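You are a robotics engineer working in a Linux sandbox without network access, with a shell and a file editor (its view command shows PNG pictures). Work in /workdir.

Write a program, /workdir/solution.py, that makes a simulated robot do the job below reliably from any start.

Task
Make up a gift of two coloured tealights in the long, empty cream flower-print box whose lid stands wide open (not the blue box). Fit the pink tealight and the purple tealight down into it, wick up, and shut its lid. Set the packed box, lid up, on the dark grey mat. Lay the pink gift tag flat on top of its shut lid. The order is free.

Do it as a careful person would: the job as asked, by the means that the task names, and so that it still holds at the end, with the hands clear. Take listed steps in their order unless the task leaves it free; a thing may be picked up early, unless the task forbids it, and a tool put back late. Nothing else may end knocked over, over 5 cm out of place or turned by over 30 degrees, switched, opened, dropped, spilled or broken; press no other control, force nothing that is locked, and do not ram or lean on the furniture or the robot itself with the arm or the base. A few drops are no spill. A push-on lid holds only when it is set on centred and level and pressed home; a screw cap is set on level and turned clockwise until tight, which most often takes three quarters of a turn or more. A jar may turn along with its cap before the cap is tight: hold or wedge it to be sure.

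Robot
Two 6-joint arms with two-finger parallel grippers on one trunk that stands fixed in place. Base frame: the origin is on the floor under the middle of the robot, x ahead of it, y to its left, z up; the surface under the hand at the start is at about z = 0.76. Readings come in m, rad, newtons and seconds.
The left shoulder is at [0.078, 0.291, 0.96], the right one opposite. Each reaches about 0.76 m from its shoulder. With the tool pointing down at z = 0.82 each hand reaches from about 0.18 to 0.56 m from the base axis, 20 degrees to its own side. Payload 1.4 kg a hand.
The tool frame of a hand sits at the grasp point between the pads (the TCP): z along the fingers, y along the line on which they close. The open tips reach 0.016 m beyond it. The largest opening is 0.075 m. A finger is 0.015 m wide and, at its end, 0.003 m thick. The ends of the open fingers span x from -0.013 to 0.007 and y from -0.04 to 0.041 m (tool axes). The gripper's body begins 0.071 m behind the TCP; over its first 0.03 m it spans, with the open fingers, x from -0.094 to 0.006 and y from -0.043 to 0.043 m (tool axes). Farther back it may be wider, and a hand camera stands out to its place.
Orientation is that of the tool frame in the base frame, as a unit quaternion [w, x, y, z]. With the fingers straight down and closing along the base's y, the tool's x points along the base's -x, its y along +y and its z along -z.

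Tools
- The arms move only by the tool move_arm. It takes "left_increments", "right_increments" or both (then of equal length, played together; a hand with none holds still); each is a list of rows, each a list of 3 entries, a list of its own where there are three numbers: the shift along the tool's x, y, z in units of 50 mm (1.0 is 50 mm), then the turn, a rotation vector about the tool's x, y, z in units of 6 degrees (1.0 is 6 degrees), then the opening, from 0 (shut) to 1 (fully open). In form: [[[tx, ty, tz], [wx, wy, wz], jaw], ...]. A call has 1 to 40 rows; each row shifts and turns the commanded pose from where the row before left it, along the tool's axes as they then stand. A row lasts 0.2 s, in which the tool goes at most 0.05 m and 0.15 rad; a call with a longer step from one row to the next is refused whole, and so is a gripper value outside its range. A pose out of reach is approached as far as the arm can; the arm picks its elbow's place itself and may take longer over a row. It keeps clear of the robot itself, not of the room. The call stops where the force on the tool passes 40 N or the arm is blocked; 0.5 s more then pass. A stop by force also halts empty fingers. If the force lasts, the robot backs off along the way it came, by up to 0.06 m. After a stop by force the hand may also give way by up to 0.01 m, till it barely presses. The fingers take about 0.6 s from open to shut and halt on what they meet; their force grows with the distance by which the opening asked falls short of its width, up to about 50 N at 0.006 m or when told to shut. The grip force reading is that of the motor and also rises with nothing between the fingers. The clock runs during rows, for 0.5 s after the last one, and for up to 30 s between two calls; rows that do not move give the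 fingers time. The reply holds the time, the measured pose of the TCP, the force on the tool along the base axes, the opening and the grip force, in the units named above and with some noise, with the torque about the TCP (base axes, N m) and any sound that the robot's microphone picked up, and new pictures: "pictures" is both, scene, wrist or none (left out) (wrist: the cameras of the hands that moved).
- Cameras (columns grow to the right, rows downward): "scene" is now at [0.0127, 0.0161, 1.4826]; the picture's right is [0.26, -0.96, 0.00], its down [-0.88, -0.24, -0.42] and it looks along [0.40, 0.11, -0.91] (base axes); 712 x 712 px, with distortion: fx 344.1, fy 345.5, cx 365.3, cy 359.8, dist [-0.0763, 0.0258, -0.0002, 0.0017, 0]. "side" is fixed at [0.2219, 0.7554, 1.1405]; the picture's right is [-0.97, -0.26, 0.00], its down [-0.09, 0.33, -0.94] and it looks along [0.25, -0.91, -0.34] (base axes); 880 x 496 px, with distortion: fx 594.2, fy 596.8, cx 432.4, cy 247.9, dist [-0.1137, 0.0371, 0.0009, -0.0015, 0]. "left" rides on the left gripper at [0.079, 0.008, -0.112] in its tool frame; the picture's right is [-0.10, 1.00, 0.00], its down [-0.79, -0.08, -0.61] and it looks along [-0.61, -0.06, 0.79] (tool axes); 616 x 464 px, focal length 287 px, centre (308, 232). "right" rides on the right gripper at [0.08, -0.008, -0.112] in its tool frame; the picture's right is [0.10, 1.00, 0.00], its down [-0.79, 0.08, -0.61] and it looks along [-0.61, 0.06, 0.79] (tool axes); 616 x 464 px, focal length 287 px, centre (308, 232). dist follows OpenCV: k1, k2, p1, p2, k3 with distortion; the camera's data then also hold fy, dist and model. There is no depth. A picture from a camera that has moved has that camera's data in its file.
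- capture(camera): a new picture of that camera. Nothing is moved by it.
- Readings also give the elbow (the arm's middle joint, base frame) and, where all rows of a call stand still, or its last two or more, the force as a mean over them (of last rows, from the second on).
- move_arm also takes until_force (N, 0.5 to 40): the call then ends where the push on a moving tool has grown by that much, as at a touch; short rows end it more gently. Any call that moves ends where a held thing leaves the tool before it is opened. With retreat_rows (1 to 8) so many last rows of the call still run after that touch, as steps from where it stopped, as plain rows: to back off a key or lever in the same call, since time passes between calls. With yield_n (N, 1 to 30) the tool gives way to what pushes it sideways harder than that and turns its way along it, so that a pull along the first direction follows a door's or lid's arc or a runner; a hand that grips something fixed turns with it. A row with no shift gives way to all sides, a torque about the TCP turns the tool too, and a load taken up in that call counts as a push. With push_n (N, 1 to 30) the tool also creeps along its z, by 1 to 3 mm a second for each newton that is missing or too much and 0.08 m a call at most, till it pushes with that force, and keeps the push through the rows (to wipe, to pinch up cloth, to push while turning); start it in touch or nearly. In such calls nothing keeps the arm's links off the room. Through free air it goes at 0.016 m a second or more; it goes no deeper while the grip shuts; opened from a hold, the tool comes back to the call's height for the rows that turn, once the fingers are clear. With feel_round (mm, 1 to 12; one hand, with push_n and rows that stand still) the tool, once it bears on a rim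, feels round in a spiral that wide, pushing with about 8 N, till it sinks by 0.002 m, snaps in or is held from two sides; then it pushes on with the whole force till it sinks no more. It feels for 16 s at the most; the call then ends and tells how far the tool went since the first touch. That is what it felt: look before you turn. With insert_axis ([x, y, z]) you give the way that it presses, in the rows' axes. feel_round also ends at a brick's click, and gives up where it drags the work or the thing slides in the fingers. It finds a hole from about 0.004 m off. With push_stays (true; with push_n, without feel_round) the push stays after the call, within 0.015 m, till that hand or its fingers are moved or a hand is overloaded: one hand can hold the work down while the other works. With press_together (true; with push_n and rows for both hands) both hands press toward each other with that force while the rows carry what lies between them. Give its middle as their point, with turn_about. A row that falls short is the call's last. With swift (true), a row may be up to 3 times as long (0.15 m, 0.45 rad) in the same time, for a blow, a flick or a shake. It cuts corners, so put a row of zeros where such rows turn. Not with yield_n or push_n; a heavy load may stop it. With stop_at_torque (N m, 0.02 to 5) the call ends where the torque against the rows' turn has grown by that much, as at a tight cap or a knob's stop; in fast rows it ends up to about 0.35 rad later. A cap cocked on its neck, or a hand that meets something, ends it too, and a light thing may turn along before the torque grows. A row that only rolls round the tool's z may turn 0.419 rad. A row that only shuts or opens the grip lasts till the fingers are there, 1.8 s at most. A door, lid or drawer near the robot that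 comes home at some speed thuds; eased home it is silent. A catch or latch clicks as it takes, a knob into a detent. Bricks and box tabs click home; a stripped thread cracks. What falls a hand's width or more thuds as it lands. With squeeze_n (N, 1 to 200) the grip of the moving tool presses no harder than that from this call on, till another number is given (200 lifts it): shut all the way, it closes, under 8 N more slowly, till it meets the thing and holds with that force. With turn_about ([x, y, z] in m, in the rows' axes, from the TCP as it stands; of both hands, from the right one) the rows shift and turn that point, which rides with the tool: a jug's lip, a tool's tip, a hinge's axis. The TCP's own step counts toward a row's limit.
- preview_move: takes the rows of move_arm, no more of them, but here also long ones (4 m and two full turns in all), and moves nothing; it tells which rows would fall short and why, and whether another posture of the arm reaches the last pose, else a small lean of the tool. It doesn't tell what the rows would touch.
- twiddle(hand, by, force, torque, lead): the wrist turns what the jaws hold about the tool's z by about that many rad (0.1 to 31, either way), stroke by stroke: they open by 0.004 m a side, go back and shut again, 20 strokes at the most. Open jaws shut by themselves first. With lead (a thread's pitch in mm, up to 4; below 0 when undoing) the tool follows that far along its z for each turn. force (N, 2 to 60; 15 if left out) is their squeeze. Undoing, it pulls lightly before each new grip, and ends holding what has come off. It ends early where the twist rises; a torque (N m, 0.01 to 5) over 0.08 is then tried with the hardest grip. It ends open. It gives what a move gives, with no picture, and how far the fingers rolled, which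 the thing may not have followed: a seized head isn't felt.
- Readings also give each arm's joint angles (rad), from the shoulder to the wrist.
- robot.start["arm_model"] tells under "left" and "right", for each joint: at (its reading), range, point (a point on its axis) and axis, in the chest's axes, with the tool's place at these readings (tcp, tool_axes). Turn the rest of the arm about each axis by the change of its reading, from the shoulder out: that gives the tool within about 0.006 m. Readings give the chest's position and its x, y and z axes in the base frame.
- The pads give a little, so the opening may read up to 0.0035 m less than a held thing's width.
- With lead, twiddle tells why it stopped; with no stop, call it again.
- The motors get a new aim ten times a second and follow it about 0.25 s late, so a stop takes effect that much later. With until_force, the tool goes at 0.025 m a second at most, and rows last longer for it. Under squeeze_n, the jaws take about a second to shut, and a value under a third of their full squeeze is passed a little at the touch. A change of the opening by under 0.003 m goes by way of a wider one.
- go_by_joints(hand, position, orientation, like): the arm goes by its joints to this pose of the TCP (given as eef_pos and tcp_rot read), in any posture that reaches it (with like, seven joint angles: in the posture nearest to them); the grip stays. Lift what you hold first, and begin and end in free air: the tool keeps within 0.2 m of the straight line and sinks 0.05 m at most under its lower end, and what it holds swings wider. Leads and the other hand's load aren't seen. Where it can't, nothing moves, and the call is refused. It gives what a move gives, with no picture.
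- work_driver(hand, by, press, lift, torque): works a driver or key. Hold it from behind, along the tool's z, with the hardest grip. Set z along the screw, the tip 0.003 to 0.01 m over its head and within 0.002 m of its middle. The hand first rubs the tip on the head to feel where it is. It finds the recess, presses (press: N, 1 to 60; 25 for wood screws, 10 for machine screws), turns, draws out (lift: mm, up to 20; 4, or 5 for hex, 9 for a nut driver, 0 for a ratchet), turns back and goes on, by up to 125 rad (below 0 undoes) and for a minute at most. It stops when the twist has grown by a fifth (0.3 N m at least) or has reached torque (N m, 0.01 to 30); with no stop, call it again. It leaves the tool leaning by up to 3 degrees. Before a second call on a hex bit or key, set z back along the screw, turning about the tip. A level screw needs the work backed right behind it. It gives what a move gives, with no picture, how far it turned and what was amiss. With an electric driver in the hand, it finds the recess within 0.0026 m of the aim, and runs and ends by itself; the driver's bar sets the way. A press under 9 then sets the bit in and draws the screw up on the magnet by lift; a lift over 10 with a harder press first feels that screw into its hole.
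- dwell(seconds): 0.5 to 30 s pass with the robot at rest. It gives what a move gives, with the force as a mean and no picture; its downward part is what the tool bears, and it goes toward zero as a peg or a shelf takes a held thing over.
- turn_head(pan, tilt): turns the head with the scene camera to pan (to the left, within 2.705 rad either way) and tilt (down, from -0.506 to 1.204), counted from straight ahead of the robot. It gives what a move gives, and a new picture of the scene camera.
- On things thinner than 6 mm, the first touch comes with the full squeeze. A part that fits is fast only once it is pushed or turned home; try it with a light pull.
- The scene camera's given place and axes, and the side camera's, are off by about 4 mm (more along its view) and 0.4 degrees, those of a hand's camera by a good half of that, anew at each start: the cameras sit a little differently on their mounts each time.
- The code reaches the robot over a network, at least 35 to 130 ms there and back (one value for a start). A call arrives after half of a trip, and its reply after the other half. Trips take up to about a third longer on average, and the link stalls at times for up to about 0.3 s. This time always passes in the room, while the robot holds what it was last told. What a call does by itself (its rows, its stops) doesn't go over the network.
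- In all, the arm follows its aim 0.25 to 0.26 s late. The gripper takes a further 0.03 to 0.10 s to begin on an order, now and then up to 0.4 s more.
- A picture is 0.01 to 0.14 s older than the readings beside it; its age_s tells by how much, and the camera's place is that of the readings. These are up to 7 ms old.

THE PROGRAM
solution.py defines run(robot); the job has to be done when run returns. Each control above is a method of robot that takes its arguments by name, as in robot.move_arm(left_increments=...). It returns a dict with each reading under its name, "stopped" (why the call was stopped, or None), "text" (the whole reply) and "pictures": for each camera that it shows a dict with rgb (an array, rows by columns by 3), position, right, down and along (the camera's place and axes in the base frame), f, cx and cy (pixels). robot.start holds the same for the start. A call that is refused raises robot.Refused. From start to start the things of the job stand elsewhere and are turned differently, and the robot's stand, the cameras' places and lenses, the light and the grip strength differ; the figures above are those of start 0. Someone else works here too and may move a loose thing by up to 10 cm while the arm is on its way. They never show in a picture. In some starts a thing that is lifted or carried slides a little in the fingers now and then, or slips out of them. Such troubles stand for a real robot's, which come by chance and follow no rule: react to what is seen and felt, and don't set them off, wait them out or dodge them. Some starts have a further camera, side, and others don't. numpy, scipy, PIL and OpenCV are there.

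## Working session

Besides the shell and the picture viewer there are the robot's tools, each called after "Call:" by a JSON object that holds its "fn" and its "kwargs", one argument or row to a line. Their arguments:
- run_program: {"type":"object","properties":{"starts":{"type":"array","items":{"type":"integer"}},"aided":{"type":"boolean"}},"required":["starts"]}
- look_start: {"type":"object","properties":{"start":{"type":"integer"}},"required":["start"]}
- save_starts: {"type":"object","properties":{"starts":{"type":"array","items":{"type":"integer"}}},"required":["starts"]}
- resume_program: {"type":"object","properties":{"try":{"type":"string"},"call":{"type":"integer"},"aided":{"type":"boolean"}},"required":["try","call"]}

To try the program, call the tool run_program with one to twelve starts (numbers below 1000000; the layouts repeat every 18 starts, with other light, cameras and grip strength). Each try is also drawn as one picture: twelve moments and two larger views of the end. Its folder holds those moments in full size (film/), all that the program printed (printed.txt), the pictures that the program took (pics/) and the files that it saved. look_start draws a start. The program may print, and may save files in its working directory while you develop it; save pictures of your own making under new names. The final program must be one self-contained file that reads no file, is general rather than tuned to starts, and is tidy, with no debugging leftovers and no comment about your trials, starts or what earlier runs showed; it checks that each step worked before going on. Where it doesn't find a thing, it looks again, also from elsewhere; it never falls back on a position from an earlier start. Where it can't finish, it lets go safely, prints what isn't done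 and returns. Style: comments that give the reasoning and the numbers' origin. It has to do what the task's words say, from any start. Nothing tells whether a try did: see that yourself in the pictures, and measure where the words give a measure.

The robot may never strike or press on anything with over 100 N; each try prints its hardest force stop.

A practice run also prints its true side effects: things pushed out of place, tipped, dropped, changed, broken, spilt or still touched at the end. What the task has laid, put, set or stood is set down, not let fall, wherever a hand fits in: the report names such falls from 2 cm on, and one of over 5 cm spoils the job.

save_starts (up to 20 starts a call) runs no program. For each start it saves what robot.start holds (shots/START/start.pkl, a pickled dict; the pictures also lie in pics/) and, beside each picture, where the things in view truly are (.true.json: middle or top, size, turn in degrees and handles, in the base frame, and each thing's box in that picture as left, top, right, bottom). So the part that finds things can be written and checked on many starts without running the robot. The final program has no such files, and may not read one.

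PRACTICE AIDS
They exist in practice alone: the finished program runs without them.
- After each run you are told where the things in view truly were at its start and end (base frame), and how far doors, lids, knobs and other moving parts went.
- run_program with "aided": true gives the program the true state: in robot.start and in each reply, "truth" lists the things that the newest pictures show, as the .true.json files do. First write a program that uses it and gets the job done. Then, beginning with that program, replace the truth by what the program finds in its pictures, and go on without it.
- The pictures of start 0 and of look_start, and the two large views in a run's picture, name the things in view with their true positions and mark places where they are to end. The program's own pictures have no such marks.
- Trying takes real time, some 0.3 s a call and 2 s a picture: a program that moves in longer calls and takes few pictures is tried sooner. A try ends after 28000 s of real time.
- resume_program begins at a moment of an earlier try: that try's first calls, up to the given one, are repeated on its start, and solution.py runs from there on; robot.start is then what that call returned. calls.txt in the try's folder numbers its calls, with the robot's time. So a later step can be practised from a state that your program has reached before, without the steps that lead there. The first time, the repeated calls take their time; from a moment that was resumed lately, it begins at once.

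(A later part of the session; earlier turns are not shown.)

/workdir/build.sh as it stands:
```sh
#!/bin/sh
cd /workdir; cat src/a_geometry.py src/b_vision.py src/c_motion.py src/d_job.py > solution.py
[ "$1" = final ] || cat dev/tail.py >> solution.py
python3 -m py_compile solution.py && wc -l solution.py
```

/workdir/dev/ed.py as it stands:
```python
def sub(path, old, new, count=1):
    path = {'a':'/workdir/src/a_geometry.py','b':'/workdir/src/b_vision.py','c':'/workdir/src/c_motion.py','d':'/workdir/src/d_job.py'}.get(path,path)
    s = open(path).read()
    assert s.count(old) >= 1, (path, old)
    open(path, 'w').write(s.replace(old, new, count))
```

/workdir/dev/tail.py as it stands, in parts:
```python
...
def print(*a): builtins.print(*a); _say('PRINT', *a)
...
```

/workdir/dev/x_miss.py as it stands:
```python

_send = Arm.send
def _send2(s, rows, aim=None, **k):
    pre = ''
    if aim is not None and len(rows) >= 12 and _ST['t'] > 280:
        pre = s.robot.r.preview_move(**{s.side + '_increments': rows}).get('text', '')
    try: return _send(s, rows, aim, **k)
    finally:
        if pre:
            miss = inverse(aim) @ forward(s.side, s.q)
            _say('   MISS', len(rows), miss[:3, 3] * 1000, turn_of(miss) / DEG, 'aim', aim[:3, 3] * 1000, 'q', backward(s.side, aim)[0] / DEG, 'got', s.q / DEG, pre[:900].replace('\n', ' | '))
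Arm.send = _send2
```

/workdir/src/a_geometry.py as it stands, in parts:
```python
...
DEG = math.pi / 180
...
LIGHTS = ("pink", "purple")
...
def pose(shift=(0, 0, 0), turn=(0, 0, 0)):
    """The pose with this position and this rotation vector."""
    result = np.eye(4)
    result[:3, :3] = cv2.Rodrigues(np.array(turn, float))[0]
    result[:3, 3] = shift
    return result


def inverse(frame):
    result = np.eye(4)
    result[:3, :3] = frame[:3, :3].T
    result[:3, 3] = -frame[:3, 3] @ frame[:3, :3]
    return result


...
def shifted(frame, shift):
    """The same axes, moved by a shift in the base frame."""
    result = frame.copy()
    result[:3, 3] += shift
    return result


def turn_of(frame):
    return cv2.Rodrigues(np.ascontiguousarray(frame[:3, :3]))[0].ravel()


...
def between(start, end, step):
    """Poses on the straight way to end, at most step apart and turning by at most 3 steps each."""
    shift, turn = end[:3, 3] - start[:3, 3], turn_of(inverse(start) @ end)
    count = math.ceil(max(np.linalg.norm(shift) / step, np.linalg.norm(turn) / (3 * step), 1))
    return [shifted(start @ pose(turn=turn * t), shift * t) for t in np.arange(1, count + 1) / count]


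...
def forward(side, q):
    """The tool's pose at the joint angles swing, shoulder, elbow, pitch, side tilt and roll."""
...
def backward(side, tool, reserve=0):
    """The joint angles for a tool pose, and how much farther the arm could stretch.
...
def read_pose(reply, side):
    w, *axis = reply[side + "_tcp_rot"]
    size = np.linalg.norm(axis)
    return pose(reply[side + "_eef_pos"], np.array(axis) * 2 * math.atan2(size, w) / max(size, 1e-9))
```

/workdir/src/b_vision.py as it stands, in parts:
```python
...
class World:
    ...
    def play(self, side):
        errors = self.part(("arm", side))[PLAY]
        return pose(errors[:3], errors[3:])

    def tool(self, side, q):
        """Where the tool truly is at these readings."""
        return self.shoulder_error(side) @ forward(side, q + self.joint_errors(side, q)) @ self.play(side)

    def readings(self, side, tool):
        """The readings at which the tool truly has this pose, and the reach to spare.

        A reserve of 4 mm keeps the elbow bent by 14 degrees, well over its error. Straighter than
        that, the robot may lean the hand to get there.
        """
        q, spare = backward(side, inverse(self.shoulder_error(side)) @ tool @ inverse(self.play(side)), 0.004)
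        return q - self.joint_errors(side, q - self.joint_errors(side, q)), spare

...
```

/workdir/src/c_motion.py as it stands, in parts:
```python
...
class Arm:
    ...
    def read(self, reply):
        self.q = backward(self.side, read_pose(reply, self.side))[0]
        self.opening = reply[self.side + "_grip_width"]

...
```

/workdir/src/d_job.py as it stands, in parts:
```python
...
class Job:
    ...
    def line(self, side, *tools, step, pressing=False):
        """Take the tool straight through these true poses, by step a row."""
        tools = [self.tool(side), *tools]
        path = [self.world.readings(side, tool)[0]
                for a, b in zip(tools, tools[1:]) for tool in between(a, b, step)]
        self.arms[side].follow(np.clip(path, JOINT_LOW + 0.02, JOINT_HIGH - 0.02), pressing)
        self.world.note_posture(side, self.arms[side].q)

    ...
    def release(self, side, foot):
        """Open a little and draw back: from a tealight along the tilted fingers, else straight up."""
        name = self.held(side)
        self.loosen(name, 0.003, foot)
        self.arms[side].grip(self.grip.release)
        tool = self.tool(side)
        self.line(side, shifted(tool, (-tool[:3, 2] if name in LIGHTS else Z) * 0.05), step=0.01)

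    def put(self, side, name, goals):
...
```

```bash
cd /workdir && for s in 1008 360; do echo == $s; grep -v "^      " runs/052_start$s/out.txt | tail -22 | cut -c1-900; done
```

```text
== 1008
   97 line r to [ 324.6 -180.8  838.3] err [-0.5 -0.   0.6] rot [-0.1  0.4 -0.1] f [0.2, -1.3, 2.5] w 0.0663
   99 line r to [ 324.8 -181.1  799.4] err [-1.  -0.3 -2.2] rot [-0.   0.1 -0.2] f [1.0, -0.5, 3.2] w 0.0663
   101 line r to [ 324.8 -181.1  799.4] err [ 0.6 -0.6  0.7] rot [-0.   0.2 -0. ] f [2.1, 1.6, -3.2] w 0.0663
   102 line r to [ 324.8 -181.1  773.4] err [ 0.6 -0.2  4.6] rot [ 0.1 -0.1  0.4] f [-0.5, 0.3, 7.0] w 0.0662
   103 grip (0,) -> 0.0492 moved [-0.4  2.  -0.1] f [1.3, 0.1, 5.5]
   104 line r to [ 324.8 -181.1  811.4] err [ 0.1 -0.7 -2.1] rot [-0.3  0.2  0.2] f [0.5, -0.4, -1.3] w 0.0492
== put right tag call 105
   MISS 40 [ 0.3 -0.9 -4.5] [0.8 0.2 0.3] aim [374.8  68.1 821.2] q [ 54.1  54.6  60.7  61.2  -0.8 -70.8] got [ 54.2  53.7  61.4  60.7  -0.4 -70.5] every row is in reach
   MISS 19 [ 1.4 -0.6 -5. ] [0.7 0.8 0.2] aim [296.1 197.4 830. ] q [  68.5   67.8   33.9   74.4   -1.1 -111.6] got [  68.6   66.    36.4   72.7   -0.6 -111.4] every row is in reach
   107 line r to [302.8 181.5 826.5] err [-0.3  0.3  1.6] rot [ 0.4 -0.5  0.2] f [-2.6, -6.2, 0.0] w 0.0492
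   109 line r to [302.  181.6 814. ] err [-2.3 -0.6 -4.1] rot [-0.8  0.3  0.4] f [-2.1, -6.7, 0.5] w 0.0492
   111 line r to [301.4 181.8 813. ] err [0.3 0.8 0.4] rot [-0.  -0.  -0.2] f [-0.8, -3.1, 0.5] w 0.0492
   112 line r to [301.4 181.8 802. ] err [-0.4 -0.9  4.5] rot [ 0.1 -0.1 -0.2] f [-0.8, -1.8, 2.5] w 0.0492
== release ['right'] call 112 t=304
   113 grip (0.062,) -> 0.0624 moved [ 0.3 -1.5 -7.8] f [1.4, 6.3, -0.1]
   114 line r to [301.3 179.3 848.8] err [-0.4 -1.5  3.6] rot [ 1.1 -0.3  0. ] f [-4.3, -9.2, -2.0] w 0.0624
== survey [] call 115 t=308
   MISS 40 [-0.2 -1.   0.5] [ 0.1  1.1 -0.6] aim [ 417.  -452.9  934.5] q [-19.2  29.5  77.1  68.9  -0.4 -40.2] got [-18.9  30.5  76.   69.8   0.4 -40.5] every row is in reach
   MISS 24 [-4.   0.  -3.7] [ 0.3 -0.4 -0.5] aim [ 151.5 -561.8  980.5] q [-70.4   7.   96.5  72.5   1.    1.4] got [-70.1   7.5  95.   73.2   1.3   1.1] every row is in reach
   117 line r to [ 152.3 -553.7  976. ] err [-1.6  0.4  6.7] rot [-0.5  0.5  0.1] f [1.6, -2.9, 1.4] w 0.0624
PRINT The gift is made up.
END t=324 cpu=24
== 360
   98 line r to [ 345.3 -178.9  838.8] err [-1.2  0.5 -1.6] rot [ 0.2  0.3 -0.1] f [0.6, 0.6, 2.1] w 0.066
   100 line r to [ 345.8 -179.5  799.5] err [-0.8 -0.8 -0.8] rot [-0.1  0.1 -0.1] f [0.6, 0.2, 1.8] w 0.066
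   102 line r to [ 346.  -179.8  799. ] err [-1.3  0.2 -0.9] rot [-0.2  0.2  0.3] f [-2.7, 0.2, 1.9] w 0.066
   103 line r to [ 346.  -179.8  799. ] err [-0.  -0.7 -1.3] rot [-0.  -0.  -0.1] f [-3.1, -0.3, 0.7] w 0.066
   104 line r to [ 346.  -179.8  773. ] err [ 1.1 -0.7  5.7] rot [ 0.1 -0.3 -0.2] f [-1.6, 0.5, 5.8] w 0.0659
   105 grip (0,) -> 0.0492 moved [-0.  -0.9  0.2] f [0.4, 0.7, 6.7]
   106 line r to [ 346.  -179.8  811. ] err [-0.6 -0.7 -2.5] rot [-0.1 -0.1 -0.1] f [-0.2, -0.9, -4.3] w 0.0492
== put right tag call 107
   MISS 40 [ 2.2 -1.8 -5.9] [ 0.6 -0.1  0.5] aim [364.9  74.8 820.3] q [ 55.5  54.5  61.1  61.2  -1.1 -72. ] got [ 55.2  53.7  61.2  61.3  -1.  -71.8] every row is in reach
   MISS 18 [ 2.2 -0.8 -7.1] [0.6 0.2 0.4] aim [278.6 197.7 829.4] q [  70.2   65.7   37.9   73.    -1.3 -110.6] got [  70.    65.2   37.4   73.5   -1.3 -110.4] every row is in reach
   109 line r to [288.2 180.8 826.4] err [-0.1  1.7  3.8] rot [ 0.3  0.1 -0.1] f [1.1, 0.8, 1.1] w 0.0492
   111 line r to [289.  180.1 815.2] err [-0.2 -1.2 -0.6] rot [-0.4 -0.3  0.2] f [1.2, 2.6, 0.9] w 0.0492
   113 line r to [289.  180.  803.5] err [ 0.4 -1.3  2.8] rot [-0.1 -0.2  0.1] f [2.4, 9.5, 4.8] w 0.0492
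== release ['right'] call 113 t=310
   114 grip (0.062,) -> 0.0622 moved [-0.7 -1.2 -3.8] f [-2.3, -4.2, 1.3]
   115 line r to [288.7 177.4 852.7] err [0.8 3.7 1.4] rot [ 0.8 -0.2  0. ] f [-4.1, -8.7, -1.3] w 0.0622
== survey [] call 116 t=315
   MISS 40 [-0.5 -0.1  3.4] [-0.5  0.9 -0.6] aim [ 415.5 -451.5  930.9] q [-19.1  29.7  77.7  68.7  -0.7 -40.7] got [-18.9  30.9  76.8  69.4  -0.5 -41.2] every row is in reach
   MISS 24 [-4.2  3.4 -2. ] [ 0.  -0.1 -0.8] aim [ 147.5 -562.4  976.9] q [-71.    7.6  96.8  72.4   1.1   0.7] got [-70.3   8.4  95.3  73.    1.2   0.7] every row is in reach
   118 line r to [ 152.3 -553.7  976. ] err [2.4 0.8 2.7] rot [0.3 0.4 0.4] f [0.9, -2.6, 0.7] w 0.0622
PRINT The gift is made up.
END t=331 cpu=22
```

```bash
cd /workdir && cat > solution.py <<'E'
def run(robot):
    print("\n".join(l[:300] for l in robot.start["text"].split("\n") if not l.startswith(("left", "chest", "head"))))
E
```

```text
(no output)
```

Call:
{"fn": "resume_program", "kwargs": {
  "try": "051_start1008",
  "call": 129
}}

```text
start 1008: the program ran to its end; ended at 349 s after 0 calls; force stops 0; side effects: none; picture: runs/053_start1008/film.png
truly, at the start (base frame, m): tealight middle [0.5, -0.063, 0.772], turned -110.0 degrees; flowered gift box top [0.485, 0.055, 0.766], turned 99.0 degrees; tealight middle [0.516, 0.274, 0.767], turned -159.0 degrees; flowered gift box lid middle [0.455, 0.05, 0.805], turned to 120.2 degrees (shut 0.0, open 135.0); flowered gift box middle [0.485, 0.055, 0.774], turned 99.0 degrees; piercing mat top [0.312, 0.18, 0.769], turned 148.0 degrees; chipboard tag middle [0.333, -0.18, 0.761], turned 6.0 degrees; piercing mat middle [0.312, 0.18, 0.764], turned 152.0 degrees; ribbon middle [0.55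, 0.137, 0.771], its own corners [[0.52, 0.152, 0.776], [0.52, 0.152, 0.767], [0.531, 0.107, 0.767], [0.53, 0.107, 0.776]], 13% lying open; peach ribbon spool middle [0.552, 0.137, 0.771], turned -90.0 degrees; bone folder middle [0.529, -0.107, 0.768], turned -148.0 degrees; ball stylus middle [0.559, -0.132, 0.77], turned -164.0 degrees; chipboard tag middle [0.465, 0.4, 0.761], turned -82.0 degrees; paper piercer middle [0.582, 0.034, 0.77], turned -64.0 degrees; grid pad middle [0.57, 0.002, 0.762], turned -90.0 degrees; chipboard tag middle [0.54, 0.41, 0.761], turned -96.0 degrees
truly, at the end (base frame, m): tealight middle [0.339, 0.181, 0.777], turned -21.0 degrees; flowered gift box top [0.312, 0.181, 0.77], turned -1.0 degrees; tealight middle [0.273, 0.183, 0.777], turned -55.0 degrees; flowered gift box lid middle [0.312, 0.178, 0.788], turned to -0.0 degrees (shut 0.0, open 135.0); flowered gift box middle [0.312, 0.181, 0.778], turned -1.0 degrees; piercing mat top [0.312, 0.18, 0.769], turned 148.0 degrees; chipboard tag middle [0.312, 0.182, 0.79], turned 179.0 degrees; peach paper sheet middle [0.495, -0.4, 0.76], its own corners [[0.417, -0.298, 0.761], [0.425, -0.508, 0.76], [0.573, -0.502, 0.76], [0.565, -0.293, 0.76]], 100% lying open; powdered tag middle [0.455, -0.625, 0.761], turned -85.0 degrees; glue stick middle [0.64, -0.53, 0.808], turned -90.0 degrees; rubber stamp middle [0.63, -0.44, 0.773], turned -80.0 degrees; ink pad lid middle [0.64, -0.34, 0.773], turned -90.0 degrees; ink pad middle [0.64, -0.34, 0.767], turned -90.0 degrees; rubber stamp middle [0.71, -0.445, 0.773], turned -98.0 degrees; heat tile middle [0.5, -0.76, 0.763], turned -90.0 degrees; ink pad lid middle [0.73, -0.34, 0.773], turned -90.0 degrees
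truly, parts that move: flowered gift box lid turns from 0 (shut) to 135 (open) degrees: 120.2 at the start, -0 to 133.3 on the way, -0 at the end; green gift box lid turns from 0 (shut) to 135 (open) degrees: -0 at the start, -0 to -0 on the way, -0 at the end
t: 348.7
right_eef_pos: [0.4216, -0.4586, 0.9692]
right_tcp_rot: [0.024, -0.185, 0.982, -0.04]
right_ft_force: [4.8, -1.6, -1.4]
right_torque: [-0.01, -0.02, 0.05]
right_grip_width: 0.0621
right_grasp_force: 0.0
right_joint angles: [-0.321, 0.545, 0.0, 1.171, 1.347, 1.618, -0.695]
right_elbow: [0.208, -0.3504, 1.1865]
right joints allow a turn about the tool's z of: [2.793, -1.396]
```

Call:
{"fn": "resume_program", "kwargs": {
  "try": "051_start1008",
  "call": 128
}}

```text
start 1008: the program ran to its end; ended at 340 s after 0 calls; force stops 0; side effects: none; picture: runs/054_start1008/film.png
truly, at the start (base frame, m): tealight middle [0.5, -0.063, 0.772], turned -110.0 degrees; flowered gift box top [0.485, 0.055, 0.766], turned 99.0 degrees; tealight middle [0.516, 0.274, 0.767], turned -159.0 degrees; flowered gift box lid middle [0.455, 0.05, 0.805], turned to 120.2 degrees (shut 0.0, open 135.0); flowered gift box middle [0.485, 0.055, 0.774], turned 99.0 degrees; piercing mat top [0.312, 0.18, 0.769], turned 148.0 degrees; chipboard tag middle [0.333, -0.18, 0.761], turned 6.0 degrees; piercing mat middle [0.312, 0.18, 0.764], turned 152.0 degrees; ribbon middle [0.55, 0.137, 0.771], its own corners [[0.52, 0.152, 0.776], [0.52, 0.152, 0.767], [0.531, 0.107, 0.767], [0.53, 0.107, 0.776]], 13% lying open; peach ribbon spool middle [0.552, 0.137, 0.771], turned -90.0 degrees; bone folder middle [0.529, -0.107, 0.768], turned -148.0 degrees; ball stylus middle [0.559, -0.132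, 0.77], turned -164.0 degrees; chipboard tag middle [0.465, 0.4, 0.761], turned -82.0 degrees; paper piercer middle [0.582, 0.034, 0.77], turned -64.0 degrees; grid pad middle [0.57, 0.002, 0.762], turned -90.0 degrees; chipboard tag middle [0.54, 0.41, 0.761], turned -96.0 degrees
truly, at the end (base frame, m): tealight middle [0.339, 0.181, 0.777], turned -21.0 degrees; flowered gift box top [0.312, 0.181, 0.77], turned -1.0 degrees; tealight middle [0.273, 0.183, 0.777], turned -55.0 degrees; flowered gift box lid middle [0.312, 0.178, 0.788], turned to -0.0 degrees (shut 0.0, open 135.0); flowered gift box middle [0.312, 0.181, 0.778], turned -1.0 degrees; piercing mat top [0.312, 0.18, 0.769], turned 148.0 degrees; chipboard tag middle [0.312, 0.182, 0.79], turned 179.0 degrees; piercing mat middle [0.312, 0.18, 0.764], turned 152.0 degrees; ribbon middle [0.55, 0.137, 0.771], its own corners [[0.52, 0.152, 0.776], [0.52, 0.152, 0.767], [0.531, 0.107, 0.767], [0.53, 0.107, 0.776]], 13% lying open; peach ribbon spool middle [0.552, 0.137, 0.771], turned -90.0 degrees; chipboard tag middle [0.465, 0.4, 0.761], turned -82.0 degrees; chipboard tag middle [0.54, 0.41, 0.761], turned -96.0 degrees; grid pad middle [0.57, 0.002, 0.762], turned -90.0 degrees; paper piercer middle [0.582, 0.034, 0.77], turned -64.0 degrees; bead pot lid middle [0.66, 0.257, 0.784], turned -90.0 degrees; bead pot middle [0.663, 0.257, 0.773], turned -90.0 degrees
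truly, parts that move: flowered gift box lid turns from 0 (shut) to 135 (open) degrees: 120.2 at the start, -0 to 133.3 on the way, -0 at the end; green gift box lid turns from 0 (shut) to 135 (open) degrees: -0 at the start, -0 to -0 on the way, -0 at the end
t: 339.6
right_eef_pos: [0.2874, 0.2087, 0.8721]
right_tcp_rot: [-0.074, 0.997, -0.021, -0.02]
right_ft_force: [-0.9, -2.6, -2.5]
right_mean force: [-1.34, -2.67, -2.35]
right_torque: [0.53, -0.23, -0.01]
right_grip_width: 0.0625
right_grasp_force: 0.0
right_joint angles: [1.199, 1.197, 0.0, 0.393, 1.424, 1.482, -1.895]
right_elbow: [0.1581, -0.0535, 1.057]
right joints allow a turn about the tool's z of: [0.0, 0.0]
```

```bash
cd /workdir && cat src/a_geometry.py > solution.py && cat >> solution.py <<'E'

def run(robot):
    np.set_printoptions(precision=3, suppress=True, linewidth=200)
    s = 'right'
    T = read_pose(robot.start, s); q0, sp = backward(s, T)
    print('now', q0, round(sp, 4), robot.start['right_joint angles'])
    def rows(a, b):
        out = []
        for t in between(a, b, 0.01):
            st, a = inverse(a) @ t, t
            out.append([(st[:3, 3] / 0.05).tolist(), (turn_of(st) / (6 * DEG)).tolist(), 0.83])
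        return out
    for res in (0.002, 0.004, 0.006, 0.009):
        q, _ = backward(s, shifted(T, Z * 0.05), res)
        print(res, q, robot.preview_move(right_increments=rows(T, forward(s, q)))['text'][:260].replace('\n', '|'))
    q, _ = backward(s, shifted(T, Z * 0.05), 0.004)
    for r in rows(T, forward(s, q)):
        T = T @ pose(np.array(r[0]) * 0.05, np.array(r[1]) * 6 * DEG)
        o = robot.move_arm(right_increments=[r]); M = read_pose(o, s)
        print('aim', backward(s, T)[0], 'got', backward(s, M)[0], (M - T)[:3, 3] * 1000, o['stopped'])
E
```

```text
(no output)
```

Call:
{"fn": "resume_program", "kwargs": {
  "try": "051_start1008",
  "call": 126
}}

```text
start 1008: the program ran to its end; ended at 342 s after 10 calls; force stops 0; side effects: none; picture: runs/055_start1008/film.png
truly, at the start (base frame, m): tealight middle [0.5, -0.063, 0.772], turned -110.0 degrees; flowered gift box top [0.485, 0.055, 0.766], turned 99.0 degrees; tealight middle [0.516, 0.274, 0.767], turned -159.0 degrees; flowered gift box lid middle [0.455, 0.05, 0.805], turned to 120.2 degrees (shut 0.0, open 135.0); flowered gift box middle [0.485, 0.055, 0.774], turned 99.0 degrees; piercing mat top [0.312, 0.18, 0.769], turned 148.0 degrees; chipboard tag middle [0.333, -0.18, 0.761], turned 6.0 degrees; piercing mat middle [0.312, 0.18, 0.764], turned 152.0 degrees; ribbon middle [0.55, 0.137, 0.771], its own corners [[0.52, 0.152, 0.776], [0.52, 0.152, 0.767], [0.531, 0.107, 0.767], [0.53, 0.107, 0.776]], 13% lying open; peach ribbon spool middle [0.552, 0.137, 0.771], turned -90.0 degrees; bone folder middle [0.529, -0.107, 0.768], turned -148.0 degrees; ball stylus middle [0.559, -0.132, 0.77], turned -164.0 degrees; chipboard tag middle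 [0.465, 0.4, 0.761], turned -82.0 degrees; paper piercer middle [0.582, 0.034, 0.77], turned -64.0 degrees; grid pad middle [0.57, 0.002, 0.762], turned -90.0 degrees; chipboard tag middle [0.54, 0.41, 0.761], turned -96.0 degrees
truly, at the end (base frame, m): tealight middle [0.339, 0.181, 0.777], turned -21.0 degrees; flowered gift box top [0.312, 0.181, 0.77], turned -1.0 degrees; tealight middle [0.273, 0.183, 0.777], turned -55.0 degrees; flowered gift box lid middle [0.312, 0.178, 0.788], turned to -0.0 degrees (shut 0.0, open 135.0); flowered gift box middle [0.312, 0.181, 0.778], turned -1.0 degrees; piercing mat top [0.312, 0.18, 0.769], turned 148.0 degrees; chipboard tag middle [0.312, 0.182, 0.79], turned 179.0 degrees; piercing mat middle [0.312, 0.18, 0.764], turned 152.0 degrees; ribbon middle [0.55, 0.137, 0.771], its own corners [[0.52, 0.152, 0.776], [0.52, 0.152, 0.767], [0.531, 0.107, 0.767], [0.53, 0.107, 0.776]], 13% lying open; peach ribbon spool middle [0.552, 0.137, 0.771], turned -90.0 degrees; chipboard tag middle [0.465, 0.4, 0.761], turned -82.0 degrees; grid pad middle [0.57, 0.002, 0.762], turned -90.0 degrees; paper piercer middle [0.582, 0.034, 0.77], turned -64.0 degrees; chipboard tag middle [0.54, 0.41, 0.761], turned -96.0 degrees; bone folder middle [0.529, -0.107, 0.768], turned -148.0 degrees; bead pot lid middle [0.66, 0.257, 0.784], turned -90.0 degrees
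truly, parts that move: flowered gift box lid turns from 0 (shut) to 135 (open) degrees: 120.2 at the start, -0 to 133.3 on the way, -0 at the end; green gift box lid turns from 0 (shut) to 135 (open) degrees: -0 at the start, -0 to -0 on the way, -0 at the end
now [ 1.2    1.212  0.589  1.3   -0.089 -1.893] 0.0078 [1.201, 1.213, 0.0, 0.588, 1.3, 1.482, -1.894]
0.002 [ 1.2    1.199  0.416  1.486 -0.089 -1.893] every row is in reach
0.004 [ 1.2    1.162  0.489  1.45  -0.089 -1.893] every row is in reach
0.006 [ 1.2    1.133  0.545  1.423 -0.089 -1.893] every row is in reach
0.009 [ 1.2    1.098  0.614  1.389 -0.089 -1.893] every row is in reach
aim [ 1.2    1.199  0.583  1.32  -0.089 -1.893] got [ 1.199  1.211  0.585  1.317 -0.089 -1.893] [-0.108 -1.533 -6.633] None
aim [ 1.2    1.187  0.573  1.342 -0.089 -1.893] got [ 1.199  1.205  0.572  1.34  -0.09  -1.894] [-0.016 -1.965 -8.967] None
aim [ 1.2    1.177  0.559  1.365 -0.089 -1.893] got [ 1.198  1.19   0.569  1.358 -0.09  -1.894] [ 0.276 -2.398 -9.   ] None
aim [ 1.2    1.169  0.541  1.391 -0.089 -1.893] got [ 1.198  1.184  0.543  1.388 -0.091 -1.894] [ 0.169 -1.631 -7.933] None
aim [ 1.2    1.164  0.518  1.419 -0.089 -1.893] got [ 1.198  1.172  0.525  1.411 -0.091 -1.894] [ 0.761 -0.763 -6.067] None
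aim [ 1.2    1.162  0.489  1.45  -0.089 -1.893] got [ 1.197  1.174  0.474  1.447 -0.089 -1.896] [ 2.353  1.904 -2.   ] None
```

```bash
cd /workdir && python3 - <<'E'
exec(open('/workdir/dev/ed.py').read())
sub('b', '''    def readings(self, side, tool):
''', '''    def readings(self, side, tool, reserve=0.004):
''')
sub('b', "inverse(self.play(side)), 0.004)", "inverse(self.play(side)), reserve)")
sub('d', '''        """Open a little and draw back: from a tealight along the tilted fingers, else straight up."""
''', '''        """Open a little and draw back: from a tealight along the tilted fingers, else straight up.

        Rising costs reach, so a stretched arm is also drawn in till it has 10 mm to spare.
        """
''')
sub('d', '''        self.line(side, shifted(tool, (-tool[:3, 2] if name in LIGHTS else Z) * 0.05), step=0.01)
''', '''        clear = shifted(tool, (-tool[:3, 2] if name in LIGHTS else Z) * 0.05)
        self.line(side, self.world.tool(side, self.world.readings(side, clear, reserve=0.01)[0]), step=0.01)
''')
E
./build.sh && cat dev/x_miss.py >> solution.py
```

```text
1793 solution.py
```

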